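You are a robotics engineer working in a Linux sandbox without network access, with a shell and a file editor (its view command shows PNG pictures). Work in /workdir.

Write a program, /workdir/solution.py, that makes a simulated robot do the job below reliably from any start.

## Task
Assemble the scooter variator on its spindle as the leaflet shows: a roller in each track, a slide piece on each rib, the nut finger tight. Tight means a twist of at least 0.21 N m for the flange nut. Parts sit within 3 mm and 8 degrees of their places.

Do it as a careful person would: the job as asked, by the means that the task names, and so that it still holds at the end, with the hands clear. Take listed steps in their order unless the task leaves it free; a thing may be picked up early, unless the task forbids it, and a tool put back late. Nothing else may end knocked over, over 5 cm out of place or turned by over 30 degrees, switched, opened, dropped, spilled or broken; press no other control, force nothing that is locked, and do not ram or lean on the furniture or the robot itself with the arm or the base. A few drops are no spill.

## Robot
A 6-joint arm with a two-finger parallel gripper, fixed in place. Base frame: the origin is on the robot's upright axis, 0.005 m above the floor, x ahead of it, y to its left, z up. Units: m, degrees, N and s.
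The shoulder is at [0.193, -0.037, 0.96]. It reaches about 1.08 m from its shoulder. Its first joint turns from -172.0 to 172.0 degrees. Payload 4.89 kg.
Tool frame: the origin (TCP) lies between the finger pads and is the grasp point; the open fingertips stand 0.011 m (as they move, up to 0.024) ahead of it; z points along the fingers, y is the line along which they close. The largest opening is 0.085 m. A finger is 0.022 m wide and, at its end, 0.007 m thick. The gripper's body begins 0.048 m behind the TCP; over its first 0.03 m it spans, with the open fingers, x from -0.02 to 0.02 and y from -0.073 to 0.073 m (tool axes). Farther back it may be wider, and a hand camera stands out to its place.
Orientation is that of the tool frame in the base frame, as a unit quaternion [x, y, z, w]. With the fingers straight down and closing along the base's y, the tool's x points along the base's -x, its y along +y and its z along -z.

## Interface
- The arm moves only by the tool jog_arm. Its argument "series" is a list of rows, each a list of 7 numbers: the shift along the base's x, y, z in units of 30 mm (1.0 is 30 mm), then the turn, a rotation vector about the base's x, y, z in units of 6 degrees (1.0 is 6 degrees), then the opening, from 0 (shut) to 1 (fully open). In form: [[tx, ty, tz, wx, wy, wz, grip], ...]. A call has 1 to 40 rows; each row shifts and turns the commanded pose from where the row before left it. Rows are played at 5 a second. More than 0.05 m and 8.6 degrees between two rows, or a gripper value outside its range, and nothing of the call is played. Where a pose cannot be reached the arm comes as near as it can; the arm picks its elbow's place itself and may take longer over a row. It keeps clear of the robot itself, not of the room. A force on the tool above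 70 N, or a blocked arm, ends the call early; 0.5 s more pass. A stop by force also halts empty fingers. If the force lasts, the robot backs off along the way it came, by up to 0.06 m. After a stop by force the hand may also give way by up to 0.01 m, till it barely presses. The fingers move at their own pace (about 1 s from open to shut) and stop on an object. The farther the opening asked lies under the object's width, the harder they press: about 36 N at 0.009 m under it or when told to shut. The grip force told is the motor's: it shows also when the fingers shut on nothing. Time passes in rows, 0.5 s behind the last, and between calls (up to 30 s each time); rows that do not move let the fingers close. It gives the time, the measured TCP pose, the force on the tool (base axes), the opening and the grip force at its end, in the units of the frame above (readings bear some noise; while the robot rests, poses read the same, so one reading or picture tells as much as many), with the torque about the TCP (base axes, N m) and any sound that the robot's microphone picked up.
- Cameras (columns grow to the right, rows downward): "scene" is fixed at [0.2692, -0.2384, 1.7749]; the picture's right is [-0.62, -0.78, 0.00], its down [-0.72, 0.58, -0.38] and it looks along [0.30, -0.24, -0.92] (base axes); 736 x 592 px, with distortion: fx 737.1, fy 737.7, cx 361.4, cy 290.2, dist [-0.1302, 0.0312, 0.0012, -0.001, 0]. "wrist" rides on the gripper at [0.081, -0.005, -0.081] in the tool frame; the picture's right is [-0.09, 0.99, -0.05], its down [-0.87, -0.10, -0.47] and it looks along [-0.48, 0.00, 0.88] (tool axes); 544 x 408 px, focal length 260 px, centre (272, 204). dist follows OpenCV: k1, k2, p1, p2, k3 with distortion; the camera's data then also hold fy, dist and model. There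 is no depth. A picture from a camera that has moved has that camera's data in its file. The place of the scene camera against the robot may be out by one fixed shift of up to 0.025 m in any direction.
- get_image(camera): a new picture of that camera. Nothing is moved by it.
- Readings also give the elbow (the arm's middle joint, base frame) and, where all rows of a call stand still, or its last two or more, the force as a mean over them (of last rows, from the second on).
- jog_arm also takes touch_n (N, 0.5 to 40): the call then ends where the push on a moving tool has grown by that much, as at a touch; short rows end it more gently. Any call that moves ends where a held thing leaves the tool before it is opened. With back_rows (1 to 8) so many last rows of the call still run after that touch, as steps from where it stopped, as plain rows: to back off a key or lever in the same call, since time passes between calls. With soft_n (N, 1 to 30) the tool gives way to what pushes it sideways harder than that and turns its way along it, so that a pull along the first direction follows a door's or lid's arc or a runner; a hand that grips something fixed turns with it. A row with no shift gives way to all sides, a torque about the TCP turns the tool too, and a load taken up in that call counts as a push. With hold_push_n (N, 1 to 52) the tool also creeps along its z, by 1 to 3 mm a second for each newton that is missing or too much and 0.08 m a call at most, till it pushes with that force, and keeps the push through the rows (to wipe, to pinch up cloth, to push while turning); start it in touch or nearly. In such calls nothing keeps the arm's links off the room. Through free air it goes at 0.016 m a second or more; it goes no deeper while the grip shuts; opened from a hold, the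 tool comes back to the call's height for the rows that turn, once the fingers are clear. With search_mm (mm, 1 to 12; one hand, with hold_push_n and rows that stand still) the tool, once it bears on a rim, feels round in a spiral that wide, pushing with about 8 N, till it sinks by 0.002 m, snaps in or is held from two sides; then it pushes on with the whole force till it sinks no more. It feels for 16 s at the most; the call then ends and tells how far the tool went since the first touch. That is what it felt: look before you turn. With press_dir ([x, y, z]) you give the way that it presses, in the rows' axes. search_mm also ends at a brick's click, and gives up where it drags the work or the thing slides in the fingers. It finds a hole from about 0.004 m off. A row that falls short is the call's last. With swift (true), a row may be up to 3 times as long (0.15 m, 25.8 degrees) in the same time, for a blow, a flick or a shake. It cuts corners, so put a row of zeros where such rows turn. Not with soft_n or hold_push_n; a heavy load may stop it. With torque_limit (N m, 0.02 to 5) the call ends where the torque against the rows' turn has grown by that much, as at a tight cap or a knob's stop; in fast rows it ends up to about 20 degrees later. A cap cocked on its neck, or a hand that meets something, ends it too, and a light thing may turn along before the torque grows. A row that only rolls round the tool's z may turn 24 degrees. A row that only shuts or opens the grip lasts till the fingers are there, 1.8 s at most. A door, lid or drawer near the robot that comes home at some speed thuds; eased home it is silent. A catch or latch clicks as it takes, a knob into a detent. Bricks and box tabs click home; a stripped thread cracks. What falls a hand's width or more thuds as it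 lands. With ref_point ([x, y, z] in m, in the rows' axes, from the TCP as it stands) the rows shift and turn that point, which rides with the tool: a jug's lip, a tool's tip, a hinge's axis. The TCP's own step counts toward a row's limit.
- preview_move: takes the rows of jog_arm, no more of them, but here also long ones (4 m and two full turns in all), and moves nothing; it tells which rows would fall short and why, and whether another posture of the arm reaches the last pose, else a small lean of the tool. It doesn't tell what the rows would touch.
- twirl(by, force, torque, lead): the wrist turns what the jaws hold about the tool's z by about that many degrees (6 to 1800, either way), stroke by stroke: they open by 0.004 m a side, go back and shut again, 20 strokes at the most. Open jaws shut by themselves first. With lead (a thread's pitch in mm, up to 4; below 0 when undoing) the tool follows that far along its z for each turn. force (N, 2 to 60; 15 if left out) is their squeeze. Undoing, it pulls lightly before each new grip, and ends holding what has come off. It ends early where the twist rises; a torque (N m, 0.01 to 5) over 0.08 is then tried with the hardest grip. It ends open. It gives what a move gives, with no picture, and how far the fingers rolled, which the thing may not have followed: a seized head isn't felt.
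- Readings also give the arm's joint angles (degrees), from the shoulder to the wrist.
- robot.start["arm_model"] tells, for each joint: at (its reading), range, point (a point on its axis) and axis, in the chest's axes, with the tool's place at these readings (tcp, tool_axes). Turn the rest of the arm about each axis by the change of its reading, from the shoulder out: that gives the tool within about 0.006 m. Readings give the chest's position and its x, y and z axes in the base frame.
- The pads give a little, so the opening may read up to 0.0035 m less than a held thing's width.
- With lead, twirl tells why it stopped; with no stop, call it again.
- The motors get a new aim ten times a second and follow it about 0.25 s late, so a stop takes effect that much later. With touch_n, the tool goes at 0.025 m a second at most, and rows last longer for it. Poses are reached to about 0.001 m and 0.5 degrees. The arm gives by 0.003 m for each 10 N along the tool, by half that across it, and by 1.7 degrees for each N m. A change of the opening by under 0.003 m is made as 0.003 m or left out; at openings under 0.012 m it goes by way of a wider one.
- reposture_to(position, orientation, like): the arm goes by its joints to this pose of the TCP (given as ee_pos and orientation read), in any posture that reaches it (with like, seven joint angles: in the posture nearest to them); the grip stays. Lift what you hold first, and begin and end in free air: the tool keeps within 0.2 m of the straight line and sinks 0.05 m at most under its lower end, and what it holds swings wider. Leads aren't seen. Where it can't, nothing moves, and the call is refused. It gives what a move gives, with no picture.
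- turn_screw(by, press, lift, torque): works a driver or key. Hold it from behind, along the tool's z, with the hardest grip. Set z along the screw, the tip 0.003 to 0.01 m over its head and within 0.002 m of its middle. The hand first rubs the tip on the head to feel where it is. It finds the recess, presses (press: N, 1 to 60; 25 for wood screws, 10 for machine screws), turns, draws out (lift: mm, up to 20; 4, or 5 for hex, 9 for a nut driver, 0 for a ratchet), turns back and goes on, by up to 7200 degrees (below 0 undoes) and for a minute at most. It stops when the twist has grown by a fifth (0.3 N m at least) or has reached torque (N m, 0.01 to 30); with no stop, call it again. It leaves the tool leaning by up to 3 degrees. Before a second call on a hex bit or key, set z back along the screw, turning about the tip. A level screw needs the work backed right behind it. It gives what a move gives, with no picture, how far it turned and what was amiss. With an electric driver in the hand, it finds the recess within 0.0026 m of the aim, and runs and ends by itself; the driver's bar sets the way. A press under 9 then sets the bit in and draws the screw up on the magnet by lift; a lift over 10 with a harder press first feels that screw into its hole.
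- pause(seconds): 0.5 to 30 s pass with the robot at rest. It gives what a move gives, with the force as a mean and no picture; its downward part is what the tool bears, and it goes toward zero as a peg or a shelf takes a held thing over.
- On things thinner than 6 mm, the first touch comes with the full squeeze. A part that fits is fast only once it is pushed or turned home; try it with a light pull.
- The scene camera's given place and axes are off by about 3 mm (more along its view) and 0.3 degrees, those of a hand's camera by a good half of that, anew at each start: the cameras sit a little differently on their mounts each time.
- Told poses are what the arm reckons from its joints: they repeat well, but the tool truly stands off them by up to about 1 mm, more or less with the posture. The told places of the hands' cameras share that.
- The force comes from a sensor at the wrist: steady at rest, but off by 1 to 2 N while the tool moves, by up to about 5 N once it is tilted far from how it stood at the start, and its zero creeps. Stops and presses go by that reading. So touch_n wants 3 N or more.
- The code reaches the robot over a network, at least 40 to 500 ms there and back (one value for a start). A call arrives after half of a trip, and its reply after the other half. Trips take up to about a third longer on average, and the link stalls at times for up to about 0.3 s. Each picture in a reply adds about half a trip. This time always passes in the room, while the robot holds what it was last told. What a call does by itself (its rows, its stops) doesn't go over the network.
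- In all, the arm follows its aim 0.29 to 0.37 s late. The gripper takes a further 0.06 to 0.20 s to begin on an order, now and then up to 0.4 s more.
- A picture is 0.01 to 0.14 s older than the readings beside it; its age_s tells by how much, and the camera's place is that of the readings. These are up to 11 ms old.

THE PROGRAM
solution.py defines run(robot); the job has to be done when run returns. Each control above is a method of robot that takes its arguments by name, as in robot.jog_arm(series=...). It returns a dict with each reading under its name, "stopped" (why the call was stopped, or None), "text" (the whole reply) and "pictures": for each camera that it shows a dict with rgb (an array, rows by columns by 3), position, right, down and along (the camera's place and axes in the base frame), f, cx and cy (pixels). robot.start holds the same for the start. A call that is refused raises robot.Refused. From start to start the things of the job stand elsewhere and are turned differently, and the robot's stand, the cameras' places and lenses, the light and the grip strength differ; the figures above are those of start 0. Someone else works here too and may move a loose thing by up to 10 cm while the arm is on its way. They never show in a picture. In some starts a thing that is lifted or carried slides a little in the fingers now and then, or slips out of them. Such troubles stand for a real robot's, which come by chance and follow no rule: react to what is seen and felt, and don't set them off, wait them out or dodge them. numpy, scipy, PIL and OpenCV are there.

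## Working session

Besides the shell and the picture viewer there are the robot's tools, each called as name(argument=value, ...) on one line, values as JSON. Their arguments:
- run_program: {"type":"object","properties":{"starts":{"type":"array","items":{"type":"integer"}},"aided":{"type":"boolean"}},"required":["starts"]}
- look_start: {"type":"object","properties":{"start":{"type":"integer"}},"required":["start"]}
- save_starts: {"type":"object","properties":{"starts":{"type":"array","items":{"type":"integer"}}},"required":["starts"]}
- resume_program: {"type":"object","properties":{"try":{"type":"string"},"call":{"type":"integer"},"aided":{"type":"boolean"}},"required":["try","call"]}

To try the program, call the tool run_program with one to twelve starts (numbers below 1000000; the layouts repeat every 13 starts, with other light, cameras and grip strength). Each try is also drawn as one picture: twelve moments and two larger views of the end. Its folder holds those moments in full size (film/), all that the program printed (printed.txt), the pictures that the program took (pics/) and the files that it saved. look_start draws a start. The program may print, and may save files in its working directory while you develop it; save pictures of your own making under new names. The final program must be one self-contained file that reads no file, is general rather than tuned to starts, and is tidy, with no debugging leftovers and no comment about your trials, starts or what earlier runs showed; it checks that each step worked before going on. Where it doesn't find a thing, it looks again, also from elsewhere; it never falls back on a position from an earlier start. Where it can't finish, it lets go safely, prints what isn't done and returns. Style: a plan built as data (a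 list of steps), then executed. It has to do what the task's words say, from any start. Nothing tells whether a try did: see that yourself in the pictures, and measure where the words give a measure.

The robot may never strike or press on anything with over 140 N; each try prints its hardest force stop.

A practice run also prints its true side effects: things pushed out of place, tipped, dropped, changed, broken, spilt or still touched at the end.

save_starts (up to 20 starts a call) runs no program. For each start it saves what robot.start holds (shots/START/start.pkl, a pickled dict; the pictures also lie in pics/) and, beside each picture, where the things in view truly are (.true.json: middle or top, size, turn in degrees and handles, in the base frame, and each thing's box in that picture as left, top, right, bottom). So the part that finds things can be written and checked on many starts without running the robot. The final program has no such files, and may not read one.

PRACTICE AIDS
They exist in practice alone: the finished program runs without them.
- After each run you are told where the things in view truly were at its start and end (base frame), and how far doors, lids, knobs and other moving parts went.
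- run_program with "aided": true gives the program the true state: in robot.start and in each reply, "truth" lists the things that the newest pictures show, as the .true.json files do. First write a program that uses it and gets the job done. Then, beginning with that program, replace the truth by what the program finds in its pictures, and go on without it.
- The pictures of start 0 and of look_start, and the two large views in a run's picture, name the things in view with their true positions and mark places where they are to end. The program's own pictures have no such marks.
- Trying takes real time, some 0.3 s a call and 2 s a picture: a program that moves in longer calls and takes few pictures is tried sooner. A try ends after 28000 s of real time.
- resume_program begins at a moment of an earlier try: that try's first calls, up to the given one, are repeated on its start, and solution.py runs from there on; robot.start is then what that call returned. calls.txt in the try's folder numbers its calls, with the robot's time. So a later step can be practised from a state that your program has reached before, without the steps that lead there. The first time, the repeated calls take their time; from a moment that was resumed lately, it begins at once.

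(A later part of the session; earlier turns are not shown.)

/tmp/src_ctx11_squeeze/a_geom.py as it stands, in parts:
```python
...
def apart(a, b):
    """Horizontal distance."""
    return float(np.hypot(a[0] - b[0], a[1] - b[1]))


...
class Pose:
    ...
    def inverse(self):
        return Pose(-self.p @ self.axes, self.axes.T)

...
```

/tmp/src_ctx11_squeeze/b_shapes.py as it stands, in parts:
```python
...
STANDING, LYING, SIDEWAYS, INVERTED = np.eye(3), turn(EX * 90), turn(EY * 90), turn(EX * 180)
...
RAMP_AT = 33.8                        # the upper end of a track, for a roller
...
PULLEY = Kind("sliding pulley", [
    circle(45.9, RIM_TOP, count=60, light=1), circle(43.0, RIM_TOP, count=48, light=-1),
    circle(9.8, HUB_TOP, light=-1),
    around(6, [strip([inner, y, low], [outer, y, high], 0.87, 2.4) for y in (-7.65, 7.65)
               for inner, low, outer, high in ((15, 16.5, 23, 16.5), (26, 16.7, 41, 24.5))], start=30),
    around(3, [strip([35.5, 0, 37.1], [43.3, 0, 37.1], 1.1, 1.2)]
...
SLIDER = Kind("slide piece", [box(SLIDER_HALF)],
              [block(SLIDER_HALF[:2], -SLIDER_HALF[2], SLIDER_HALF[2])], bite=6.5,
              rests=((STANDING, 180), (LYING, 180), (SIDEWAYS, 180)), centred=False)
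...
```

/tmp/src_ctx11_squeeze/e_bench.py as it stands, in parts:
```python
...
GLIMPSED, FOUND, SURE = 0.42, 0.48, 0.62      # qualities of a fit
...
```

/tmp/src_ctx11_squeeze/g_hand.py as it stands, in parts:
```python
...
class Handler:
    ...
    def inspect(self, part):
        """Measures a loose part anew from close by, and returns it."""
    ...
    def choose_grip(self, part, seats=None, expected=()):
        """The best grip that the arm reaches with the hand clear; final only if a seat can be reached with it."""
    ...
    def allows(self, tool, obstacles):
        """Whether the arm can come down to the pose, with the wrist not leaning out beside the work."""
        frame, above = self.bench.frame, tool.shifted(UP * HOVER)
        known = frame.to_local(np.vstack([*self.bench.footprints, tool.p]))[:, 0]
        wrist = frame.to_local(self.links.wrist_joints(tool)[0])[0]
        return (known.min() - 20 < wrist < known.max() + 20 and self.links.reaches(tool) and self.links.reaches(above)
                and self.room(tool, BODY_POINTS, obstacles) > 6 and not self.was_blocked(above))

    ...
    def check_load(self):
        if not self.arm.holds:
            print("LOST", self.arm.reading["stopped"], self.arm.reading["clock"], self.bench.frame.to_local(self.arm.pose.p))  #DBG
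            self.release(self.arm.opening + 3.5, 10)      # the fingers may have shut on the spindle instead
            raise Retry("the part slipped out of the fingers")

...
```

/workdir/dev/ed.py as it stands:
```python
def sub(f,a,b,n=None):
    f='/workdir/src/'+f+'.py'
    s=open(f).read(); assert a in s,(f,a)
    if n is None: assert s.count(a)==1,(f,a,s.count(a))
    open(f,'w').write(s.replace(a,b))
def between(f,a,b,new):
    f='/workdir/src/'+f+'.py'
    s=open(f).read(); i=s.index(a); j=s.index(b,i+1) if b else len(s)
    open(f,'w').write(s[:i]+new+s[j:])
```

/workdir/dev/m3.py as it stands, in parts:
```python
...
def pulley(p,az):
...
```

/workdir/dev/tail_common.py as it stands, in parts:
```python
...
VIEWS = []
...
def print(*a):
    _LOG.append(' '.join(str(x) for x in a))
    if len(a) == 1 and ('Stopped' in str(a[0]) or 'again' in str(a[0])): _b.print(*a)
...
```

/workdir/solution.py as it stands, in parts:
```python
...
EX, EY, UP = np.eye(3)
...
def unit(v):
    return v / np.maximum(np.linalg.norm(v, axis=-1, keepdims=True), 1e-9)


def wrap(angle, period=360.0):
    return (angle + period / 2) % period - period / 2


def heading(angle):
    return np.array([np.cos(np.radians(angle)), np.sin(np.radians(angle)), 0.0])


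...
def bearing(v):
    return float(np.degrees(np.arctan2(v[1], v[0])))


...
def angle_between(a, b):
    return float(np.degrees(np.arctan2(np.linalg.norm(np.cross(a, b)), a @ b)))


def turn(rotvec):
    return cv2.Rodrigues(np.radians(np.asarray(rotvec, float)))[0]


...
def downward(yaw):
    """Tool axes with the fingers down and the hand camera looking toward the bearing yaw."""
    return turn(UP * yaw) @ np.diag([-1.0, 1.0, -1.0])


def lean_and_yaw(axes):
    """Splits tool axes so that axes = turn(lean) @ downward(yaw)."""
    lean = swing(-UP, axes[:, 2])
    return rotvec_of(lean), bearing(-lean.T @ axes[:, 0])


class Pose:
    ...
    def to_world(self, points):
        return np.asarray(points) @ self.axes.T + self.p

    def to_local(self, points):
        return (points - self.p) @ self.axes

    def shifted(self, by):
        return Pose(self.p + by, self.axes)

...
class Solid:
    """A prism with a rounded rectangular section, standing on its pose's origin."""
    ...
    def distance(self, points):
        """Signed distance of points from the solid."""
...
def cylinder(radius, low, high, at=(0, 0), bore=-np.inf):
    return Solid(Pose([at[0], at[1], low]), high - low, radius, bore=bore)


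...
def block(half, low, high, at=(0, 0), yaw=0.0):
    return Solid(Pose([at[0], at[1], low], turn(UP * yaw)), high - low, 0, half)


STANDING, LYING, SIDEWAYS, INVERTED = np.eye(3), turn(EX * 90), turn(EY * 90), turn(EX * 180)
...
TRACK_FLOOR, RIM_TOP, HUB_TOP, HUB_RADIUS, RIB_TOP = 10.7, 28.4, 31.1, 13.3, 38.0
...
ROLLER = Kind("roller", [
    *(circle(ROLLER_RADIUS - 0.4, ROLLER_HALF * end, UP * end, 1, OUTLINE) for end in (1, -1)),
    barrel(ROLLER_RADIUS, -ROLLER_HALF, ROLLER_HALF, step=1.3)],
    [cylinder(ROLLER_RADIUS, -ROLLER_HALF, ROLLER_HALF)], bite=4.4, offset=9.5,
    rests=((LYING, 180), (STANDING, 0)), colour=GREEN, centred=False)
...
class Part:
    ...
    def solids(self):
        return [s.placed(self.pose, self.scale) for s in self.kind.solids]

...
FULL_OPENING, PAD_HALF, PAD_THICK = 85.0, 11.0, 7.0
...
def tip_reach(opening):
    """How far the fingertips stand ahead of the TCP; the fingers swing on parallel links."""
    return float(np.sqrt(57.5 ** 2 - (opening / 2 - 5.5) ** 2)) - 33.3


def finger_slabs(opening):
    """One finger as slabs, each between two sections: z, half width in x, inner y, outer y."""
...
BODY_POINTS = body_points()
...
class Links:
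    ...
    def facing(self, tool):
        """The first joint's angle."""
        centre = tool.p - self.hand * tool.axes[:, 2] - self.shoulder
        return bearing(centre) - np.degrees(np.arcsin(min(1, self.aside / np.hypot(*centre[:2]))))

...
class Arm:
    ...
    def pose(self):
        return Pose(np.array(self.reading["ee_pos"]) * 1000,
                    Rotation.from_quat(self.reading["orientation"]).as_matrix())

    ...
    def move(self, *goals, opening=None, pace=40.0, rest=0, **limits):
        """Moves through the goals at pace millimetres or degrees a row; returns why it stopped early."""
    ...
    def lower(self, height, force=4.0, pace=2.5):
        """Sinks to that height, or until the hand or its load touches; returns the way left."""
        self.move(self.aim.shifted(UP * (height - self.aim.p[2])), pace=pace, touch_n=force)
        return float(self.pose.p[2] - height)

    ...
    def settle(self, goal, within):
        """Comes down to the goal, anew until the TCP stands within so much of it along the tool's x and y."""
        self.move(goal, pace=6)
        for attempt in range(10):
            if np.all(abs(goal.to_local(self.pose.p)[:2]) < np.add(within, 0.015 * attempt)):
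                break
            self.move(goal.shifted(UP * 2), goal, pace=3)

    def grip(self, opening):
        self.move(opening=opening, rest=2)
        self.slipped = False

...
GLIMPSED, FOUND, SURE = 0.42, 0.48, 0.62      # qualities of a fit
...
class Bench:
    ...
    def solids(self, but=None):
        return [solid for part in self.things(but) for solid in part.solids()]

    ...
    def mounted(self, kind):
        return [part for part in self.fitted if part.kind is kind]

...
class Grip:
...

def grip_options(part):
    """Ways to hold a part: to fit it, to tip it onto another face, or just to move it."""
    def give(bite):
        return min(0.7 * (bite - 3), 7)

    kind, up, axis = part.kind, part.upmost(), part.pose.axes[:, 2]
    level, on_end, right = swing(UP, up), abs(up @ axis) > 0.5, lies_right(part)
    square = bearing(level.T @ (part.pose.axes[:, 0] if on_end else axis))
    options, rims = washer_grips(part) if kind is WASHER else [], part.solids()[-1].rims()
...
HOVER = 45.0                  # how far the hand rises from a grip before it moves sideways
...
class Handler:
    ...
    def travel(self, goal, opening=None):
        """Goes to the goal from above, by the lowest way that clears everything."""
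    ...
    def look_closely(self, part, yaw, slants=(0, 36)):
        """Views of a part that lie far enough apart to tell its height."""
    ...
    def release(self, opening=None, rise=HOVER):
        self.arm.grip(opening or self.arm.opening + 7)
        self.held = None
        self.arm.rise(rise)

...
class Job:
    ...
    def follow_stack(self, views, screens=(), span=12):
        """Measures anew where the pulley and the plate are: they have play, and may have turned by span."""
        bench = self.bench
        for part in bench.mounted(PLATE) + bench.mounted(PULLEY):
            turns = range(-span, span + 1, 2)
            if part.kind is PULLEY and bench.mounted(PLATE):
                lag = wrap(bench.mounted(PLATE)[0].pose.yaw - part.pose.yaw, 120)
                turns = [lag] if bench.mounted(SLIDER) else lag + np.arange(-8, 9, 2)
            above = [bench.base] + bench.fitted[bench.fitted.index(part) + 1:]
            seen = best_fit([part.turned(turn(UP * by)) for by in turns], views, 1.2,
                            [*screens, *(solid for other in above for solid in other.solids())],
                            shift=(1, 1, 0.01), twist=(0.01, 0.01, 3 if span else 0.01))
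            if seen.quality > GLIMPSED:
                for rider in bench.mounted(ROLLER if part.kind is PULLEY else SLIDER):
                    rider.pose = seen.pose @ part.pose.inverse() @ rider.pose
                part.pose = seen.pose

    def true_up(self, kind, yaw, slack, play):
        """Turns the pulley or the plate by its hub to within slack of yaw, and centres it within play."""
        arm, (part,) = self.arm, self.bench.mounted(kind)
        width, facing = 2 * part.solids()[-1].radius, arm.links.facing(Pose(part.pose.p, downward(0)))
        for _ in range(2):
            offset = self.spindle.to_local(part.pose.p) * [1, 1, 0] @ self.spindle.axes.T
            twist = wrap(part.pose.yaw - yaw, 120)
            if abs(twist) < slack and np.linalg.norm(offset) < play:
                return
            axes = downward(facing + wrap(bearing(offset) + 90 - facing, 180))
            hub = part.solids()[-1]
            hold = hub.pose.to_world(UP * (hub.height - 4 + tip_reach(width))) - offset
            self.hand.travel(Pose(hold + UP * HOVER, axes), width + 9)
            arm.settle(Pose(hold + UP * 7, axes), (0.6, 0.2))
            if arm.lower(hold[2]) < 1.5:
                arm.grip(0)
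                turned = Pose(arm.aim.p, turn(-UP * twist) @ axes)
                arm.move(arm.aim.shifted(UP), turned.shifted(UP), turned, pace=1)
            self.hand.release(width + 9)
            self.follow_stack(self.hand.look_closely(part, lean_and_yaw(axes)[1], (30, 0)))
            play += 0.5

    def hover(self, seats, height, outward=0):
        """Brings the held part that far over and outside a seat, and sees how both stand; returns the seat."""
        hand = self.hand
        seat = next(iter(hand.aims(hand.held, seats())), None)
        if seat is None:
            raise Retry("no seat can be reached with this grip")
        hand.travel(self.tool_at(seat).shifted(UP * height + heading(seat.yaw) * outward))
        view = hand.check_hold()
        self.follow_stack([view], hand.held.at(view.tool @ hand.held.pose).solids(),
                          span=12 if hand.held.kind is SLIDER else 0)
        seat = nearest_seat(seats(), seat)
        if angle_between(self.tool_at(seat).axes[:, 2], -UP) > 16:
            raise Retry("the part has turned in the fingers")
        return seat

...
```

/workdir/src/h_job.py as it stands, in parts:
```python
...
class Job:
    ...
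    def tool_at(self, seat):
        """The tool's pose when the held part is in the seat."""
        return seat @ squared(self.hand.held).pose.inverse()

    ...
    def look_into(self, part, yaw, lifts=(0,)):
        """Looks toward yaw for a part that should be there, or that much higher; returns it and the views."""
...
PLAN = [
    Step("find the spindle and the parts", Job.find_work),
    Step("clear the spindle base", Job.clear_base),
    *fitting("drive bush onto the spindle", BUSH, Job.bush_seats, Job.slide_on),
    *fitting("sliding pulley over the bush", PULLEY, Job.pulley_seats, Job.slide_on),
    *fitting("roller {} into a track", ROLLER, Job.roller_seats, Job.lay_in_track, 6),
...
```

```bash
cd /workdir && cat > dev/t_pinch.py <<'EOF'
"""Search pinches for a wedged roller. Track along +x, rib on the +y side."""
import sys; sys.path.insert(0,'/workdir')
from solution import *
from scipy.optimize import differential_evolution
np.set_printoptions(suppress=True,precision=1,linewidth=160)
def obstacles():
    s=[cylinder(46,0,12),cylinder(46,0,RIM_TOP,bore=43.2),cylinder(HUB_RADIUS,0,HUB_TOP),cylinder(9.6,0,33.2),cylinder(6,0,58),cylinder(46,0,18,bore=33),cylinder(46,0,22,bore=39)]
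    s+=[block((4.75,1.35),0,RIB_TOP,heading(a)*39.25,a) for a in (30,150,270)]
    for a in (-60,0,60):
        for y in (-7.65,7.65):
            R=turn(UP*a)
            s.append(Solid(Pose(R@[20,y,0],R),17.5,0,(8,.9)))
            Q=R@turn(-EY*27.5); s.append(Solid(Pose(R@[34,y,21.3]-Q[:,2]*8,Q),8,0,(9.5,.9)))
    for a in (60,-60,120,-120,180):
        s+=Part(ROLLER,Pose(heading(a)*21.3+UP*18.3,turn(UP*a)@LYING),1).solids()
    return s
OBS=obstacles()
def roller(e,side):
    W=13.4; c,sn=np.cos(np.radians(e)),np.sin(np.radians(e))
    corner=np.array([W/2-W*c*c,17.5-W*c*sn]); ctr=corner+6.2*np.array([c,sn])+7.5*np.array([-sn,c])
    a=np.array([0,side*c,sn]); return Part(ROLLER,Pose([21.2,side*ctr[0],ctr[1]-.4],np.c_[EX,np.cross(a,EX),a]),1)
ring=np.array([heading(a) for a in range(0,360,5)])
SURF=np.vstack([ring*7.5+UP*z for z in np.linspace(-5.6,5.6,20)]+[ring*r+UP*z for z in(-6.2,6.2) for r in np.linspace(2,6.9,10)])
def dense(opening):
    lv=np.vstack([np.linspace(a,b,max(2,int(abs(a[0]-b[0])/2.5)+1)) for a,b in finger_slabs(opening)])
    P=np.array([[x*h,y,z] for z,h,i,o in lv for x,y in [(x,y) for x in np.linspace(-1,1,9) for y in (i,o)]+[(x,y) for x in (-1,1) for y in np.linspace(i,o,4)[1:3]]]
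      +[[x,y,lv[0,0]] for x in np.linspace(-11,11,9) for y in np.linspace(lv[0,2],lv[0,3],4)[1:3]])
    return np.vstack([P,P*[1,-1,1],BODY_POINTS])
DENSE={o:dense(o) for o in range(10,34)}
def judge(v,r,gap=1.5,verbose=False):
    yaw,tilt,lean,dx,dz=v     # dx,dz: pad corner relative to the roller's middle, in tool axes
    axes=turn(UP*yaw)@turn(EX*lean)@downward(0)@turn(EY*tilt)
    sgn=-np.sign(axes[2,0])   # lower corner
    q=(r.pose.to_world(SURF)-r.pose.p)@axes
    def pinch(dx,dz):
        m=q[(q[:,0]*sgn<dx)&(q[:,2]<dz)]
        if len(m)<10: return None
        out=[]
        for s in (1,-1):
            w=np.exp((m[:,1]*s-(m[:,1]*s).max())/0.1); out.append((m*w[:,None]).sum(0)/w.sum())
        return out
    c=pinch(dx,dz); n=[pinch(dx+.7,dz),pinch(dx-.7,dz),pinch(dx,dz+.7),pinch(dx,dz-.7)]
    if c is None or any(x is None for x in n): return 100
    line=unit(c[0]-c[1]); ang=[]
    for i,s in enumerate((1,-1)):
        nv=unit(np.array([-s*(n[0][i][1]-n[1][i][1])/1.4*sgn,s,-s*(n[2][i][1]-n[3][i][1])/1.4]))
        ang.append(angle_between(nv,line*s))
    width=c[0][1]-c[1][1]; wide=pinch(dx+1,dz+1); opening=int(np.ceil(wide[0][1]-wide[1][1]+2*gap))
    if opening not in DENSE: return 90
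    tool=Pose(r.pose.p+axes@[sgn*(dx-PAD_HALF),(c[0][1]+c[1][1])/2,dz-tip_reach(width)],axes)
    P=tool.to_world(DENSE[opening]); P=P[np.linalg.norm(P-[0,0,30],axis=1)<56]
    ds=[o.distance(P).min() for o in OBS]; room=min(ds)
    if verbose: print(np.array(v),'angles',np.array(ang),'width %.1f open %d room %.1f'%(width,opening,room),np.argsort(ds)[:3],'z',axes[:,2]*10,'y',axes[:,1]*10)
    return max((max(ang)-30)/8, 1.0-room)
if __name__=='__main__':
  for e in map(float,sys.argv[1].split(',')):
    for side in (-1,1):
        for tl in ((-62,-3),(3,62)):
            r=roller(e,side)
            res=differential_evolution(judge,[(-50,50),tl,(-45,45),(-4,7),(-4,7)],args=(r,),maxiter=45,popsize=12,seed=1,polish=False,tol=0)
            print(e,side,'%.2f'%res.fun,end=' '); judge(res.x,r,verbose=True); sys.stdout.flush()
EOF
(OMP_NUM_THREADS=1 timeout 550 python dev/t_pinch.py 48,27 > /tmp/p1.txt & OMP_NUM_THREADS=1 timeout 550 python dev/t_pinch.py 38,58 > /tmp/p2.txt; wait); cat /tmp/p1.txt /tmp/p2.txt
```

```text
48.0 -1 1.03 [ -3.4 -39.3   6.   -1.4   0.1] angles [34.1 35.8] width 17.4 open 22 room -0.0 [23  7 12] z [ 6.4  0.4 -7.7] y [0.6 9.9 1. ]
48.0 -1 -0.24 [ 8.2 46.4 14.1 -0.1 -2.9] angles [27.1 26. ] width 15.5 open 20 room 1.2 [ 1 23  7] z [-7.4  0.6 -6.7] y [-1.4  9.6  2.4]
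48.0 1 1.21 [ -6.  -22.2   5.7  -3.4  -3.4] angles [39.7 38. ] width 9.7 open 16 room 1.3 [7 1 4] z [ 3.8  0.5 -9.2] y [1.  9.9 1. ]
48.0 1 0.13 [ 6.6 47.8 10.9 -0.1 -2.1] angles [31.  23.1] width 15.2 open 20 room 1.1 [23  7  1] z [-7.5  0.4 -6.6] y [-1.1  9.8  1.9]
27.0 -1 -0.02 [  8.3 -60.    1.8  -3.8   0.5] angles [16.3 26. ] width 14.0 open 19 room 1.0 [ 7  2 22] z [ 8.5  1.4 -5. ] y [-1.4  9.9  0.3]
27.0 -1 -0.17 [10.5 29.7  0.9  0.4 -3.8] angles [17.1 27.1] width 14.0 open 19 room 1.2 [ 2  7 22] z [-4.9 -0.8 -8.7] y [-1.8  9.8  0.2]
27.0 1 -1.20 [ -1.1 -22.1   5.3  -1.5  -3.6] angles [16.5 19.7] width 13.2 open 17 room 2.2 [ 7  1 23] z [ 3.8  0.8 -9.2] y [ 0.2 10.   0.9]
27.0 1 -1.89 [ 5.9 55.1 12.3 -3.2 -3. ] angles [12.7 14.8] width 12.8 open 17 room 2.9 [1 4 7] z [-8.3  0.4 -5.6] y [-1.   9.7  2.1]
38.0 -1 1.01 [  7.7 -58.    4.6  -1.8   0.2] angles [35.4 38.1] width 16.3 open 21 room 0.1 [ 2 22 23] z [ 8.3  1.6 -5.3] y [-1.3  9.9  0.8]
38.0 -1 0.35 [14.8 39.  18.2  0.9 -3.4] angles [32.6 30. ] width 15.4 open 20 room 0.6 [4 1 5] z [-6.7  0.7 -7.4] y [-2.4  9.2  3.1]
38.0 1 0.07 [ -8.7 -38.3   5.   -3.7  -0.2] angles [30.  22.5] width 14.3 open 19 room 0.9 [23  4  7] z [ 6.2 -0.3 -7.8] y [1.5 9.8 0.9]
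38.0 1 -1.19 [ 6.  51.6 11.3 -2.  -2.8] angles [ 8.2 14.6] width 13.0 open 17 room 2.2 [ 1 23  7] z [-7.9  0.4 -6.1] y [-1.   9.8  2. ]
58.0 -1 0.20 [ -1.2 -53.    4.4  -3.4   1.3] angles [29.4 25. ] width 15.2 open 20 room 0.8 [23  7  4] z [ 8.   0.3 -6. ] y [ 0.2 10.   0.8]
58.0 -1 -0.92 [ 8.  47.5 12.2 -0.8 -3. ] angles [22.7 21.5] width 15.3 open 19 room 1.9 [ 7 23  4] z [-7.5  0.4 -6.6] y [-1.4  9.7  2.1]
58.0 1 0.19 [ -0.4 -45.9  -3.6  -3.7  -3.6] angles [24.5 31.5] width 6.9 open 16 room 1.5 [4 7 2] z [ 7.2 -0.5 -6.9] y [ 0.1 10.  -0.6]
58.0 1 1.01 [ 9.4 48.1 12.9 -0.3 -1. ] angles [38.1 34.5] width 16.6 open 22 room 0.6 [23  1  7] z [-7.6  0.3 -6.5] y [-1.6  9.6  2.2]
```

```bash
cd /workdir && cat > dev/t_pinch2.py <<'EOF'
from t_pinch import *
S=[roller(e,s) for e in (27,38,48,56) for s in(-1,1)]+[Part(ROLLER,Pose([x,0,20.6],SIDEWAYS),1) for x in (19.8,23)]
lo,hi=map(float,sys.argv[1:3])
f=lambda v:(lambda a:a.max()+a[4:6].max()+a.mean())(np.array([judge(v,r) for r in S]))
res=differential_evolution(f,[(0,18),(lo,hi),(3,25),(-2.5,2),(-4.5,-1)],maxiter=14,popsize=7,seed=1,polish=False,tol=0)
for r in S: judge(res.x,r,verbose=True)
EOF
cd dev; (OMP_NUM_THREADS=1 timeout 550 python t_pinch2.py 40 52 > /tmp/p1.txt & OMP_NUM_THREADS=1 timeout 550 python t_pinch2.py 28 36 > /tmp/p2.txt; wait); cat /tmp/p1.txt; echo; cat /tmp/p2.txt; cd ..; cat src/e_bench.py | sed -n 95,330p
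```

```text
[ 8.5 43.6 15.6  0.9 -2.8] angles [37.9 40.1] width 16.3 open 21 room -0.7 [ 7 23  1] z [-7.1  0.9 -7. ] y [-1.4  9.5  2.7]
[ 8.5 43.6 15.6  0.9 -2.8] angles [16.2  6.9] width 13.1 open 17 room 1.0 [ 1 23  4] z [-7.1  0.9 -7. ] y [-1.4  9.5  2.7]
[ 8.5 43.6 15.6  0.9 -2.8] angles [38.5 35.4] width 16.2 open 21 room 0.4 [ 7 23  1] z [-7.1  0.9 -7. ] y [-1.4  9.5  2.7]
[ 8.5 43.6 15.6  0.9 -2.8] angles [39.5  8.9] width 14.1 open 18 room 0.5 [ 1 23  5] z [-7.1  0.9 -7. ] y [-1.4  9.5  2.7]
[ 8.5 43.6 15.6  0.9 -2.8] angles [33.6 19.3] width 15.6 open 20 room 0.4 [23  1  5] z [-7.1  0.9 -7. ] y [-1.4  9.5  2.7]
[ 8.5 43.6 15.6  0.9 -2.8] angles [35.6 10.2] width 14.7 open 19 room 0.4 [ 1 23  5] z [-7.1  0.9 -7. ] y [-1.4  9.5  2.7]
[ 8.5 43.6 15.6  0.9 -2.8] angles [27.6 10.8] width 15.4 open 20 room 0.5 [23  1  5] z [-7.1  0.9 -7. ] y [-1.4  9.5  2.7]
[ 8.5 43.6 15.6  0.9 -2.8] angles [37.9 43.3] width 15.0 open 20 room 0.5 [ 1 23  5] z [-7.1  0.9 -7. ] y [-1.4  9.5  2.7]
[ 8.5 43.6 15.6  0.9 -2.8] angles [19.5 14.5] width 14.7 open 19 room -0.0 [23  4  2] z [-7.1  0.9 -7. ] y [-1.4  9.5  2.7]
[ 8.5 43.6 15.6  0.9 -2.8] angles [19.5 14.5] width 14.7 open 19 room 0.3 [1 5 6] z [-7.1  0.9 -7. ] y [-1.4  9.5  2.7]

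[ 5.3 34.8  7.7  1.5 -2.3] angles [11.6 35.7] width 15.7 open 20 room -0.2 [ 7 23  2] z [-5.8  0.6 -8.1] y [-0.9  9.9  1.3]
[ 5.3 34.8  7.7  1.5 -2.3] angles [36.8 12.1] width 13.9 open 18 room -0.1 [4 2 3] z [-5.8  0.6 -8.1] y [-0.9  9.9  1.3]
[ 5.3 34.8  7.7  1.5 -2.3] angles [37.6 45.4] width 16.6 open 22 room -0.6 [ 7 23  2] z [-5.8  0.6 -8.1] y [-0.9  9.9  1.3]
[ 5.3 34.8  7.7  1.5 -2.3] angles [34.4  8.8] width 15.0 open 19 room -0.5 [ 2 23  3] z [-5.8  0.6 -8.1] y [-0.9  9.9  1.3]
[ 5.3 34.8  7.7  1.5 -2.3] angles [40.6 22.9] width 16.6 open 21 room -0.2 [23  7  2] z [-5.8  0.6 -8.1] y [-0.9  9.9  1.3]
[ 5.3 34.8  7.7  1.5 -2.3] angles [40.8 30. ] width 15.8 open 21 room -0.2 [23  3  2] z [-5.8  0.6 -8.1] y [-0.9  9.9  1.3]
[ 5.3 34.8  7.7  1.5 -2.3] angles [27.  16.4] width 16.1 open 21 room -0.1 [23  7  3] z [-5.8  0.6 -8.1] y [-0.9  9.9  1.3]
[ 5.3 34.8  7.7  1.5 -2.3] angles [45.9 44.3] width 15.8 open 21 room -0.0 [23  7  3] z [-5.8  0.6 -8.1] y [-0.9  9.9  1.3]
[ 5.3 34.8  7.7  1.5 -2.3] angles [13.9 12.6] width 14.6 open 19 room -0.3 [ 2 23  3] z [-5.8  0.6 -8.1] y [-0.9  9.9  1.3]
[ 5.3 34.8  7.7  1.5 -2.3] angles [13.9 12.6] width 14.6 open 19 room 0.5 [ 7 23  2] z [-5.8  0.6 -8.1] y [-0.9  9.9  1.3]
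        return np.mean([self.outline(out * r * scale, out, z * scale + lift) for r, z in kind.rings], 0)


def oddness(colours):
    """How much each place on a chart differs from most of its surroundings."""
    gaps = [np.linalg.norm(colours - np.roll(colours, step, (0, 1)), axis=2)
            for step in np.int32(COMPASS[:, :2] * 26 / Chart.CELL)]
    return np.nan_to_num(np.sort(gaps, 0)[4])


def find_board(chart):
    edges = BOARD.edges
    at, = peaks(chart.outline(edges[:, :2], np.cross(edges[:, 3:6], UP), 10), 1, 1)
    return fit(Part(BOARD, Pose(chart.place(*at), chart.frame.axes), 1.0), chart.views,
               shift=(5, 5, 0.01), growth=0.02)


def find_leaflet(chart):
    """The leaflet as a slab that leans back from its foot, and the two ends of that foot."""
    white = chart.draw(3, lambda rgb: rgb.min(2))
    white[:int((90 - chart.CORNER[1]) / chart.CELL)] = 0
    sheet = cv2.morphologyEx(np.uint8(white > 0.65 * np.percentile(white, 98)), cv2.MORPH_OPEN, np.ones((5, 25)))
    columns = np.flatnonzero(sheet.any(0))
    if len(columns) < 80:
        return [], []
    foot = chart.place(sheet.argmax(0)[columns], columns)
    dx, dy, x, y = cv2.fitLine(np.float32(foot[:, :2]), cv2.DIST_L1, 0, 0.01, 0.01).ravel()
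    along = np.array([dx, dy, 0]) * np.sign(np.array([dx, dy, 0]) @ chart.frame.axes[:, 0])
    edge = Pose([x, y, chart.frame.p[2]], turn(UP * bearing(along)))
    spread = edge.to_local(foot)
    left, right = np.percentile(spread[abs(spread[:, 1]) <= np.median(abs(spread[:, 1])) + 5, 0], (0, 100))
    slab = edge @ Pose([(left + right) / 2, 0, 0], turn(-EX * 30)) @ Pose([0, 60, -10])
    return [Solid(slab, 340, 0, ((right - left) / 2 + 10, 60))], [edge.to_world(EX * x) for x in (left, right)]


def find_rack(chart):
    """The rack beside the bench, as a wall through the near face of its blue post."""
    ground = chart.place(*np.mgrid[:chart.SIZE[1]:2, :chart.SIZE[0]:2])
    blue, seen = 0, 1
    for view, height in itertools.product(chart.views, range(0, 260, 40)):
        pixels = view.project(ground + UP * height)
        rgb, free = sample(view.rgb, pixels).astype(int), sample(view.free, pixels, cv2.INTER_NEAREST) > 0
        blue, seen = blue + (free & (rgb[..., 2] > 1.5 * rgb[..., 0] + 5)), seen + free
    post = chart.frame.to_local(ground[(blue > 0.7 * seen) & (seen > 4)])
    post = post[abs(post[:, 0]) > 2 * BASE_HALF]
    if len(post) < 20:
        return []
    face = post[abs(post[:, 0]).argsort()[2]]
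    return [block((200, 400), -100, 900, face[:2] + [200 * np.sign(face[0]), 370]).placed(chart.frame, 1)]


def taken(point, parts):
    """Whether one of the parts is in that place already."""
    return any(solid.distance(point) < (-1 if part.kind.large else 2)
               or (apart(point, part.centre()) < 8 and solid.distance(point) < 6 and part.kind is not BOARD)
               for part in parts for solid in part.solids())


class Bench:
    """What is known of the workplace: the fixed things, the loose parts and the fitted ones."""

    def __init__(self, base, views):
        self.base, self.scale = base, base.scale
        self.frame = Pose(base.pose.p, turn(UP * base.pose.yaw))
        self.loose, self.fitted, self.doubted = [], [], []
        self.tints = {}               # of each kind, as it was first seen
        chart = Chart(self.frame, views)
        self.first_colours = chart.colours()
        board, (leaflet, leaflet_foot) = find_board(chart), find_leaflet(chart)
        self.walls = leaflet + find_rack(chart)
        self.fixed = [base, board] if board.quality > FOUND else [base]
        self.top = block((2000, 2000), -200, 0).placed(self.frame, 1)
        self.recess = RECESS.placed(self.frame, self.scale)
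        self.footprints = [*leaflet_foot, *np.vstack([part.hull() for part in self.fixed])]

    def things(self, but=None):
        return [part for part in self.fixed + self.fitted + self.loose if part is not but]

    def solids(self, but=None):
        return [solid for part in self.things(but) for solid in part.solids()]

    def stack(self):
        return [solid for part in [self.base] + self.fitted for solid in part.solids()]

    def obstacles(self, but=None):
        """What the hand has to avoid; it goes under the disc only for a part that lies there."""
        return self.solids(but) + self.walls + [self.top] + ([] if but and self.way_out(but).any() else [self.recess])

    def way_out(self, part):
        """The shift that a part needs to come out from under the disc."""
        return heading(bearing(part.centre() - self.frame.p)) * 11 * (clearance(part.hull(), [self.recess]) < 0.5)

    def mounted(self, kind):
        return [part for part in self.fitted if part.kind is kind]

    def ground(self, point, but=None):
        """The spot on which a part would rest there."""
        ceiling = self.recess.height - 1 if self.recess.distance(point) < 1 else 100
        column = np.array([[*point[:2], self.frame.p[2] + z] for z in np.arange(0, ceiling, 0.2)])
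        inside = np.any([solid.distance(column) <= 0 for part in self.things(but) if part.kind.large
                         for solid in part.solids()], 0)
        return column[max(np.flatnonzero(inside), default=0)]

    def bedded(self, washer):
        """The washer as it would rest there; pictures tell its height and lean less well."""
        spots = np.vstack([COMPASS * radius for radius in np.linspace(7, WASHER.radius, 5) * self.scale])
        heights = [self.ground(washer.pose.p + spot)[2] for spot in spots]
        x, y, z = linprog(UP, -(spots + UP), np.negative(heights), bounds=(None, None)).x
        pose = Pose([*washer.pose.p[:2], z + WASHER.high * self.scale], swing(UP, unit(np.array([-x, -y, 1]))))
        print("  bedded", pose.p - washer.pose.p, "%.1f" % angle_between(pose.axes[:, 2], washer.upmost()), self.fixed[-1].pose.to_local(pose.p) / self.fixed[-1].scale)  #DBG
        plausible = abs(pose.p[2] - washer.pose.p[2]) < 2.5 and angle_between(pose.axes[:, 2], washer.upmost()) < 7
        return washer.at(pose) if plausible else washer

    def uneven(self, point):
        """Whether the point is over the pulley or the plate, on which nothing lies level."""
        return any(part.kind in (PULLEY, PLATE) and apart(part.pose.p, point) < part.kind.radius
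                   and point[2] > part.foot() - 5 for part in self.things())

    def recognise(self, kind, point, views, reach=5.0, but=None):
        """The best explanation of the views by such a part, lying anyhow near the point."""
        guesses = ways_to_lie(kind, self.scale, self.ground(point, but))
        if self.uneven(point) and not kind.large:
            guesses += ways_to_lodge(kind, self.scale, self.ground(point, but))
        return best_fit(guesses, views, reach, self.solids(but), keep=3 + len(guesses) // 50, **LOOSE)

    def misgivings(self, part, views):
        """What speaks against a find: it is sunk in or leans on nothing, has a strange colour, or misled before."""
        hull, firm = part.hull(), [self.top, *(solid for other in self.fixed for solid in other.solids())]
        sunk = max(0, -clearance(hull, firm) - 3, (self.ground(part.centre()) - part.centre())[2])
        raised_side = hull[np.argsort(hull[:, :2] @ part.upmost()[:2])[:len(hull) * 2 // 5]]
        afloat = (part.kind is WASHER) * max(0, clearance(raised_side, self.obstacles(part), 7) - 3)
        shade = tint(part, views)
        strange = 0 if part.kind.large else abs(shade - self.tints.get(part.kind, shade)).max()
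        doubts = sum(other.kind is part.kind and taken(part.centre(), [other]) for other in self.doubted)
        return 0.04 * sunk + 0.05 * afloat + 0.3 * max(strange - 0.5, 0) + 0.15 * doubts

    def doubt(self, part):
        """Forgets a loose part that was not what it seemed, or not there."""
        if part in self.loose:
            self.loose.remove(part)
            self.doubted.append(part)

    def inside(self, points):
        """How far each point lies inside the area on which the things of the job have stood."""
        sides = ConvexHull(np.array(self.footprints)[:, :2]).equations
        return -(points[..., :2] @ sides[:, :2].T + sides[:, 2]).max(-1)

    def take_stock(self, views, wanted):
        """Checks the loose parts it knows and looks for the others; wanted counts them by kind.

        Parts in plain sight come first. The rest may lie anyhow, most likely where the bench has changed.
        """
        chart = Chart(self.frame, views)
        self.loose = [part for part in self.loose if wanted[part.kind] and part.quality > FOUND and best_fit(
            [part], chart.views_of(part.centre()), 3, self.solids(part), **LOOSE).quality > GLIMPSED]
        ground, colours = chart.place(*np.indices(chart.SIZE[::-1])), chart.colours()
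        back = self.frame.to_local(self.footprints)[:, 1].max() + 5
        odd = oddness(colours) * (self.inside(ground) > -70) * (self.frame.to_local(ground)[..., 1] < back)
        new = np.minimum(odd, oddness(colours - self.first_colours))
        others = peaks(new + 0.2 * odd, 15 / chart.CELL, 24)
        likely = np.where(chart.near(self.frame.p, PULLEY.radius), 0.1, np.minimum(new, 0.25))
        for least, more, bonus in ((SURE, [], 0 * new), (GLIMPSED, others, likely)):
            for kind in (PULLEY, PLATE, ROLLER, BUSH, NUT, WASHER, SLIDER):
                count = wanted[kind] - sum(part.kind is kind for part in self.loose)
                if count > 0:
                    cells = self.promising(kind, wanted[kind] + 7, chart) + more
                    self.gather(kind, count, least, chart, {cell: bonus[cell] for cell in cells})
        for part in self.loose:
            self.tints.setdefault(part.kind, tint(part, chart.views_of(part.centre()) or views))
            self.footprints += [part.centre()] if part.quality > FOUND else []
        print("stock", [(p.kind.name[:6], round(p.quality, 2)) for p in self.loose if p.quality < 0.6], len(self.loose), "of", sum(wanted.values()))  #DBG

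    def promising(self, kind, count, chart):
        """The cells that look most like such a part: so many on the bench, and a few on the work."""
        on_bench = np.max([chart.signs(kind, self.scale, lift) for lift in (0, 5, 10)], 0)
        on_work = chart.signs(kind, self.scale, self.ground(self.frame.to_world([26, 0, 100]))[2] - self.frame.p[2])
        work = chart.near(self.frame.p, PULLEY.radius)
        vacant = work & ~np.any([chart.near(part.centre(), 12) for part in [self.base] + self.fitted], 0)
        return peaks(on_bench * ~work, 11 / chart.CELL, count) + peaks(on_work * vacant, 8 / chart.CELL, 4)

    def gather(self, kind, count, least, chart, cells):
        """Examines the cells, each with its bonus, and adds up to count finds of at least that merit."""
        merits = {}
        for cell, bonus in cells.items():
            spot = self.ground(chart.place(*cell, 100))
            views = chart.views_of(spot + UP * 8)
            if len(views) > 1 and not taken(spot + UP * 4, self.things()):
                part = self.recognise(kind, spot, views)
                part.quality -= self.misgivings(part, views)
                merits[part] = part.quality + bonus
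                _cand(self, part, bonus, self.misgivings(part, views), least)  #DBG
            if len(self.distinct(merits, SURE + max(cells.values()))) >= count:
                break
        self.loose += self.distinct(merits, least)[:count]

    def round_disc(self, step):
        """Spots under the disc's rim, so many degrees apart."""
        return [self.frame.to_world((heading(a) * RECESS.radius + UP * BASE_TOP) * self.scale)
                for a in range(0, 360, step)]

    def gather_under_disc(self, kind, views):
        """Adds the best find of that kind, if there is one, from views all round the disc."""
        merits = {}
        for spot in self.round_disc(10):
            outward = bearing(spot - self.frame.p)
            near = sorted(views, key=lambda view: abs(wrap(bearing(view.camera.p - spot) - outward)))[:2]
            part = self.recognise(kind, spot, near, 7)
            part.quality = merits[part] = part.quality - self.misgivings(part, near)
            _cand(self, part, 0, self.misgivings(part, near[:2]), FOUND)  #DBG
        print("  under disc", sorted(np.round(list(merits.values()), 2))[-4:])  #DBG
        self.loose += self.distinct(merits, FOUND)[:1]

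    def distinct(self, merits, least):
        """The finds of at least that merit that clash with nothing known or better; the best first."""
        found = []
        for part in sorted(merits, key=merits.get, reverse=True):
            if merits[part] > least and not taken(part.centre(), self.things() + found):
                found.append(part)
        return found

    def free_spots(self, part):
        """Clear places on the bench top for a part, the roomiest and nearest first."""
        spots = self.frame.to_world([[u, v, 0] for u in range(-300, 400, 15) for v in range(-240, 240, 15)])
        inside = self.inside(spots)
        room = np.min([solid.distance(spots + UP * 2) for solid in self.solids() + self.walls], 0) - part.kind.radius
        merit = (np.minimum(room, 35) + 0.6 * np.minimum(inside, 50)
                 - 0.03 * np.linalg.norm(spots - part.centre(), axis=1))
        return [spots[i] for i in np.argsort(-merit) if inside[i] > 5 and room[i] > 4]
```

```bash
cd /workdir/dev && cat > e1.py <<'EOF'
from ed import *
sub('f_grips','''def grip_options(part):''','''def wedged_grip(roller, pulley):
    """For a roller that hangs on the walls of its track: the pads' corners pinch its top.

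    The hand leans far outward to clear the hub, and a little away from the nearest rib.
    """
    outward = bearing(roller.pose.p - pulley.pose.p)
    track = outward + wrap(pulley.pose.yaw + 30 - outward, 60)
    rib = np.sign(wrap(pulley.pose.yaw - track, 120))
    axes = turn(UP * (track + 7.5 * rib)) @ turn(EX * 12.5 * rib) @ downward(0) @ turn(EY * 47)
    corner = Pose(roller.pose.p - axes[:, 2] * 2.5, axes)
    between_pads = np.mgrid[:9, -12:12:0.25, -8:1].reshape(3, -1).T
    across = between_pads[roller.solids()[-1].distance(corner.to_world(between_pads)) < 0, 1]
    width = np.ptp(across)
    tool = corner @ Pose([PAD_HALF, across.min() + width / 2, -tip_reach(width)])
    return Grip(0, axes, PAD_HALF, 0, -axes[:, 2], False, 0, tool, width + 4, np.zeros(3))


def grip_options(part):''')
between('h_job','''            if seen.quality > GLIMPSED:
                for rider''','''    def hover(self''','''            if seen.quality > GLIMPSED:
                bench.shift_with_riders(part, seen.pose)

    def true_up(self, kind, yaw, slack, play):
        """Turns the pulley or the plate to within slack of yaw, and centres it within play."""
        part, = self.bench.mounted(kind)
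        for allowed in (play, play + 0.5):
            twist = wrap(yaw - part.pose.yaw, 120)
            if abs(twist) > slack or np.hypot(*self.spindle.to_local(part.pose.p)[:2]) > allowed:
                self.turn_by_hub(part, twist)

    def turn_by_hub(self, part, twist):
        """Turns the pulley or the plate on the spindle; the fingers centre it as they close."""
        arm, hub = self.arm, part.solids()[-1]
        width, first_yaw = 2 * hub.radius, arm.links.facing(Pose(part.pose.p, downward(0))) - twist / 2
        offset = self.spindle.to_local(part.pose.p) * [1, 1, 0] @ self.spindle.axes.T
        print("true up", part.kind.name, offset, "%.1f" % twist)  #DBG
        axes = downward(first_yaw + wrap(bearing(offset) + 90 - first_yaw, 180))
        hold = hub.pose.to_world(UP * (hub.height - 4 + tip_reach(width))) - offset
        self.hand.travel(Pose(hold + UP * HOVER, axes), width + 9)
        arm.settle(Pose(hold + UP * 7, axes), (0.6, 0.2))
        if arm.lower(hold[2]) < 1.5:
            arm.grip(0)
            turned = Pose(arm.aim.p, turn(UP * twist) @ axes)
            arm.move(arm.aim.shifted(UP), turned.shifted(UP), turned, pace=1 + abs(twist) / 40)
            self.bench.shift_with_riders(part, part.turned(turn(UP * twist)).pose)
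        self.hand.release(width + 9)
        self.follow_stack(self.hand.look_closely(part, lean_and_yaw(arm.aim.axes)[1], (30, 0)))

''')
EOF
cat ed.py; python - <<'EOF'
import sys; sys.path.insert(0,'/workdir')
from solution import *
print(downward(0)@turn(EY*47))
EOF
```

```text
def sub(f,a,b,n=None):
    f='/workdir/src/'+f+'.py'
    s=open(f).read(); assert a in s,(f,a)
    if n is None: assert s.count(a)==1,(f,a,s.count(a))
    open(f,'w').write(s.replace(a,b))
def between(f,a,b,new):
    f='/workdir/src/'+f+'.py'
    s=open(f).read(); i=s.index(a); j=s.index(b,i+1) if b else len(s)
    open(f,'w').write(s[:i]+new+s[j:])
[[-0.68199836  0.         -0.7313537 ]
 [ 0.          1.          0.        ]
 [ 0.7313537   0.         -0.68199836]]
```

```bash
cd /workdir/dev && cat >> e1.py <<'EOF'
sub('e_bench','''    def ground(self, point''','''    def shift_with_riders(self, part, pose):
        """Notes a new pose of the pulley or the plate; what sits in it goes along."""
        for rider in self.mounted(ROLLER if part.kind is PULLEY else SLIDER):
            rider.pose = pose @ part.pose.inverse() @ rider.pose
        part.pose = pose

    def ground(self, point''')
sub('h_job','''            grip = hand.choose_grip(hand.inspect(part), seats)
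''','''            grip = hand.choose_grip(hand.inspect(part), seats) or self.grip_in_track(part)
''')
sub('h_job','''    def clear_base(self):''','''    def grip_in_track(self, part):
        """The grip for a roller that is wedged in a track, or None. Turns the pulley so that the arm gets at it."""
        hand, bench = self.hand, self.bench
        if part.kind is not ROLLER or apart(part.pose.p, self.spindle.p) > RAMP_AT:
            return None
        pulley, = bench.mounted(PULLEY)
        place, tool = (pulley.pose.inverse() @ pose for pose in (part.pose, wedged_grip(part, pulley).tool))
        for twist in sorted(range(-150, 151, 15), key=abs):
            if all(hand.allows(pulley.turned(turn(UP * (twist + error))).pose @ tool, bench.obstacles())
                   for error in (-6, -3, 0, 3, 6)):
                if twist:
                    self.turn_by_hub(pulley, twist)
                    part.pose = pulley.pose @ place
                seen, _ = self.look_into(part, self.arm.links.facing(self.arm.aim))
                part.pose = seen.pose if seen.quality > FOUND else part.pose
                print("  wedged again twist %d q %.2f" % (twist, seen.quality) + str(_in_track(part, pulley)))  #DBG
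                return wedged_grip(part, pulley)
        return None

    def clear_base(self):''')
sub('h_job','''        left = self.arm.lower(self.tool_at(seat).p[2] - 4, force) - 4
''','''        self.hand.check_load()
        left = self.arm.lower(self.tool_at(seat).p[2] - 4, force) - 4
''')
EOF
python e1.py && cat >> tail_common.py <<'EOF'
def _in_track(part, pulley):
    o = bearing(part.pose.p - pulley.pose.p); t = o + wrap(pulley.pose.yaw + 30 - o, 60); rib = np.sign(wrap(pulley.pose.yaw - t, 120))
    fr = Pose(pulley.pose.p, turn(UP * t)); a = part.pose.axes[:, 2] @ fr.axes
    return np.r_[fr.to_local(part.pose.p) * [1, rib, 1], a * np.sign(a[2]) * [1, rib, 1]].round(2)
EOF
cat > tail_wedge.py <<'EOF'
_bear = Job.bear_down; _DROPPED = Counter(); _RNG = []
def _dropping(self, seat, force=4.0):
    arm = self.arm; n = len(self.bench.fitted)
    if not _RNG: _RNG.append(np.random.default_rng(int(self.bench.scale * 1e6)))
    rng = _RNG[0]
    if self.hand.held.kind is ROLLER and _DROPPED[n] < 1:
        _DROPPED[n] += 1
        out = seat.axes @ [rng.uniform(-2, 8), rng.uniform(2, 6), rng.uniform(1.5, 5) * rng.choice([-1, 1])]
        arm.move(arm.aim.shifted(UP * out[2]), arm.aim.shifted(out))
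        print('DROP', n - 1, out @ seat.axes, len(VIEWS))
        asked = arm.asked_opening; arm.grip(arm.opening + 8); arm.grip(asked); self.hand.check_load()
    return _bear(self, seat, force)
Job.bear_down = _dropping
del PLAN[11:-1]
ATTEMPTS = 7
EOF
cd .. && ./build.sh dev/tail_wedge.py; sed -n '/def slide_on/,/def set_on_rib/p' src/h_job.py
```

```text
2317 solution.py
    def slide_on(self, seats):
        """Threads the held part onto the spindle, feeling round wherever it catches on a rim."""
        arm, seat = self.arm, self.over_spindle(seats)
        enough = 10 if self.hand.held.kind in (BUSH, PULLEY) else 3.5
        for _ in range(6):
            if self.bear_down(seat) > enough:
                arm.move(rest=3, hold_push_n=8, search_mm=3)
                print("  search", self.arm.pose.p - self.tool_at(seat).p, self.arm.reading["stopped"])  #DBG
            left = arm.pose.p[2] - self.tool_at(seat).p[2]
            if left <= enough:
                return self.let_go(seat)
            arm.rise(4)
            self.hand.check_hold()
            arm.settle(self.tool_at(seat).shifted(UP * (left + 3)), 0.3)
        arm.rise(self.way_clear() + 25)
        raise Retry("the part did not go down the spindle")

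    def lay_in_track(self, seats):
        """Leads the roller over the rim into a track's upper end, from where it rolls home.

        Farther in, the hub and the ribs leave the fingers no room.
        """
        arm, hand, (pulley,) = self.arm, self.hand, self.bench.mounted(PULLEY)

        def upper_end(seat):
            """Where the roller is when it bears on the ramp, or the fingertips on the pulley's rim."""
            rim = pulley.pose.p + (heading(seat.yaw) * RAMP_AT + UP * RIM_TOP) * pulley.scale
            return Pose(rim - UP * min(hand.held.pose.p[2] - tip_reach(arm.opening), 3), seat.axes)

        place = self.hover(lambda: [upper_end(seat) for seat in seats()], 14, outward=31)
        below_rim = pulley.pose.p[2] + RIM_TOP * pulley.scale - hand.held.at(place).foot()
        over = self.tool_at(place).shifted(UP * (below_rim + 3))
        arm.move(over.shifted(heading(place.yaw) * 22), over, pace=12)
        enough = 1.7
        for aside in ACROSS_TRACK:
            arm.settle(self.tool_at(place).shifted(place.axes[:, 2] * aside + UP * 7), (0.6, 0.25))
            left = self.bear_down(place, 3)
            arm.rise(0.7)
            if left < enough:
                self.let_go(place, 3.4)
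                return nearest_seat(seats(), place)
            enough = min(max(left - 1.6, enough + 0.4), 3.2)       # well under the top of a wall
        arm.rise(self.way_clear())
        raise Retry("the roller did not go into its track")

    def set_on_rib(self, seats):
```

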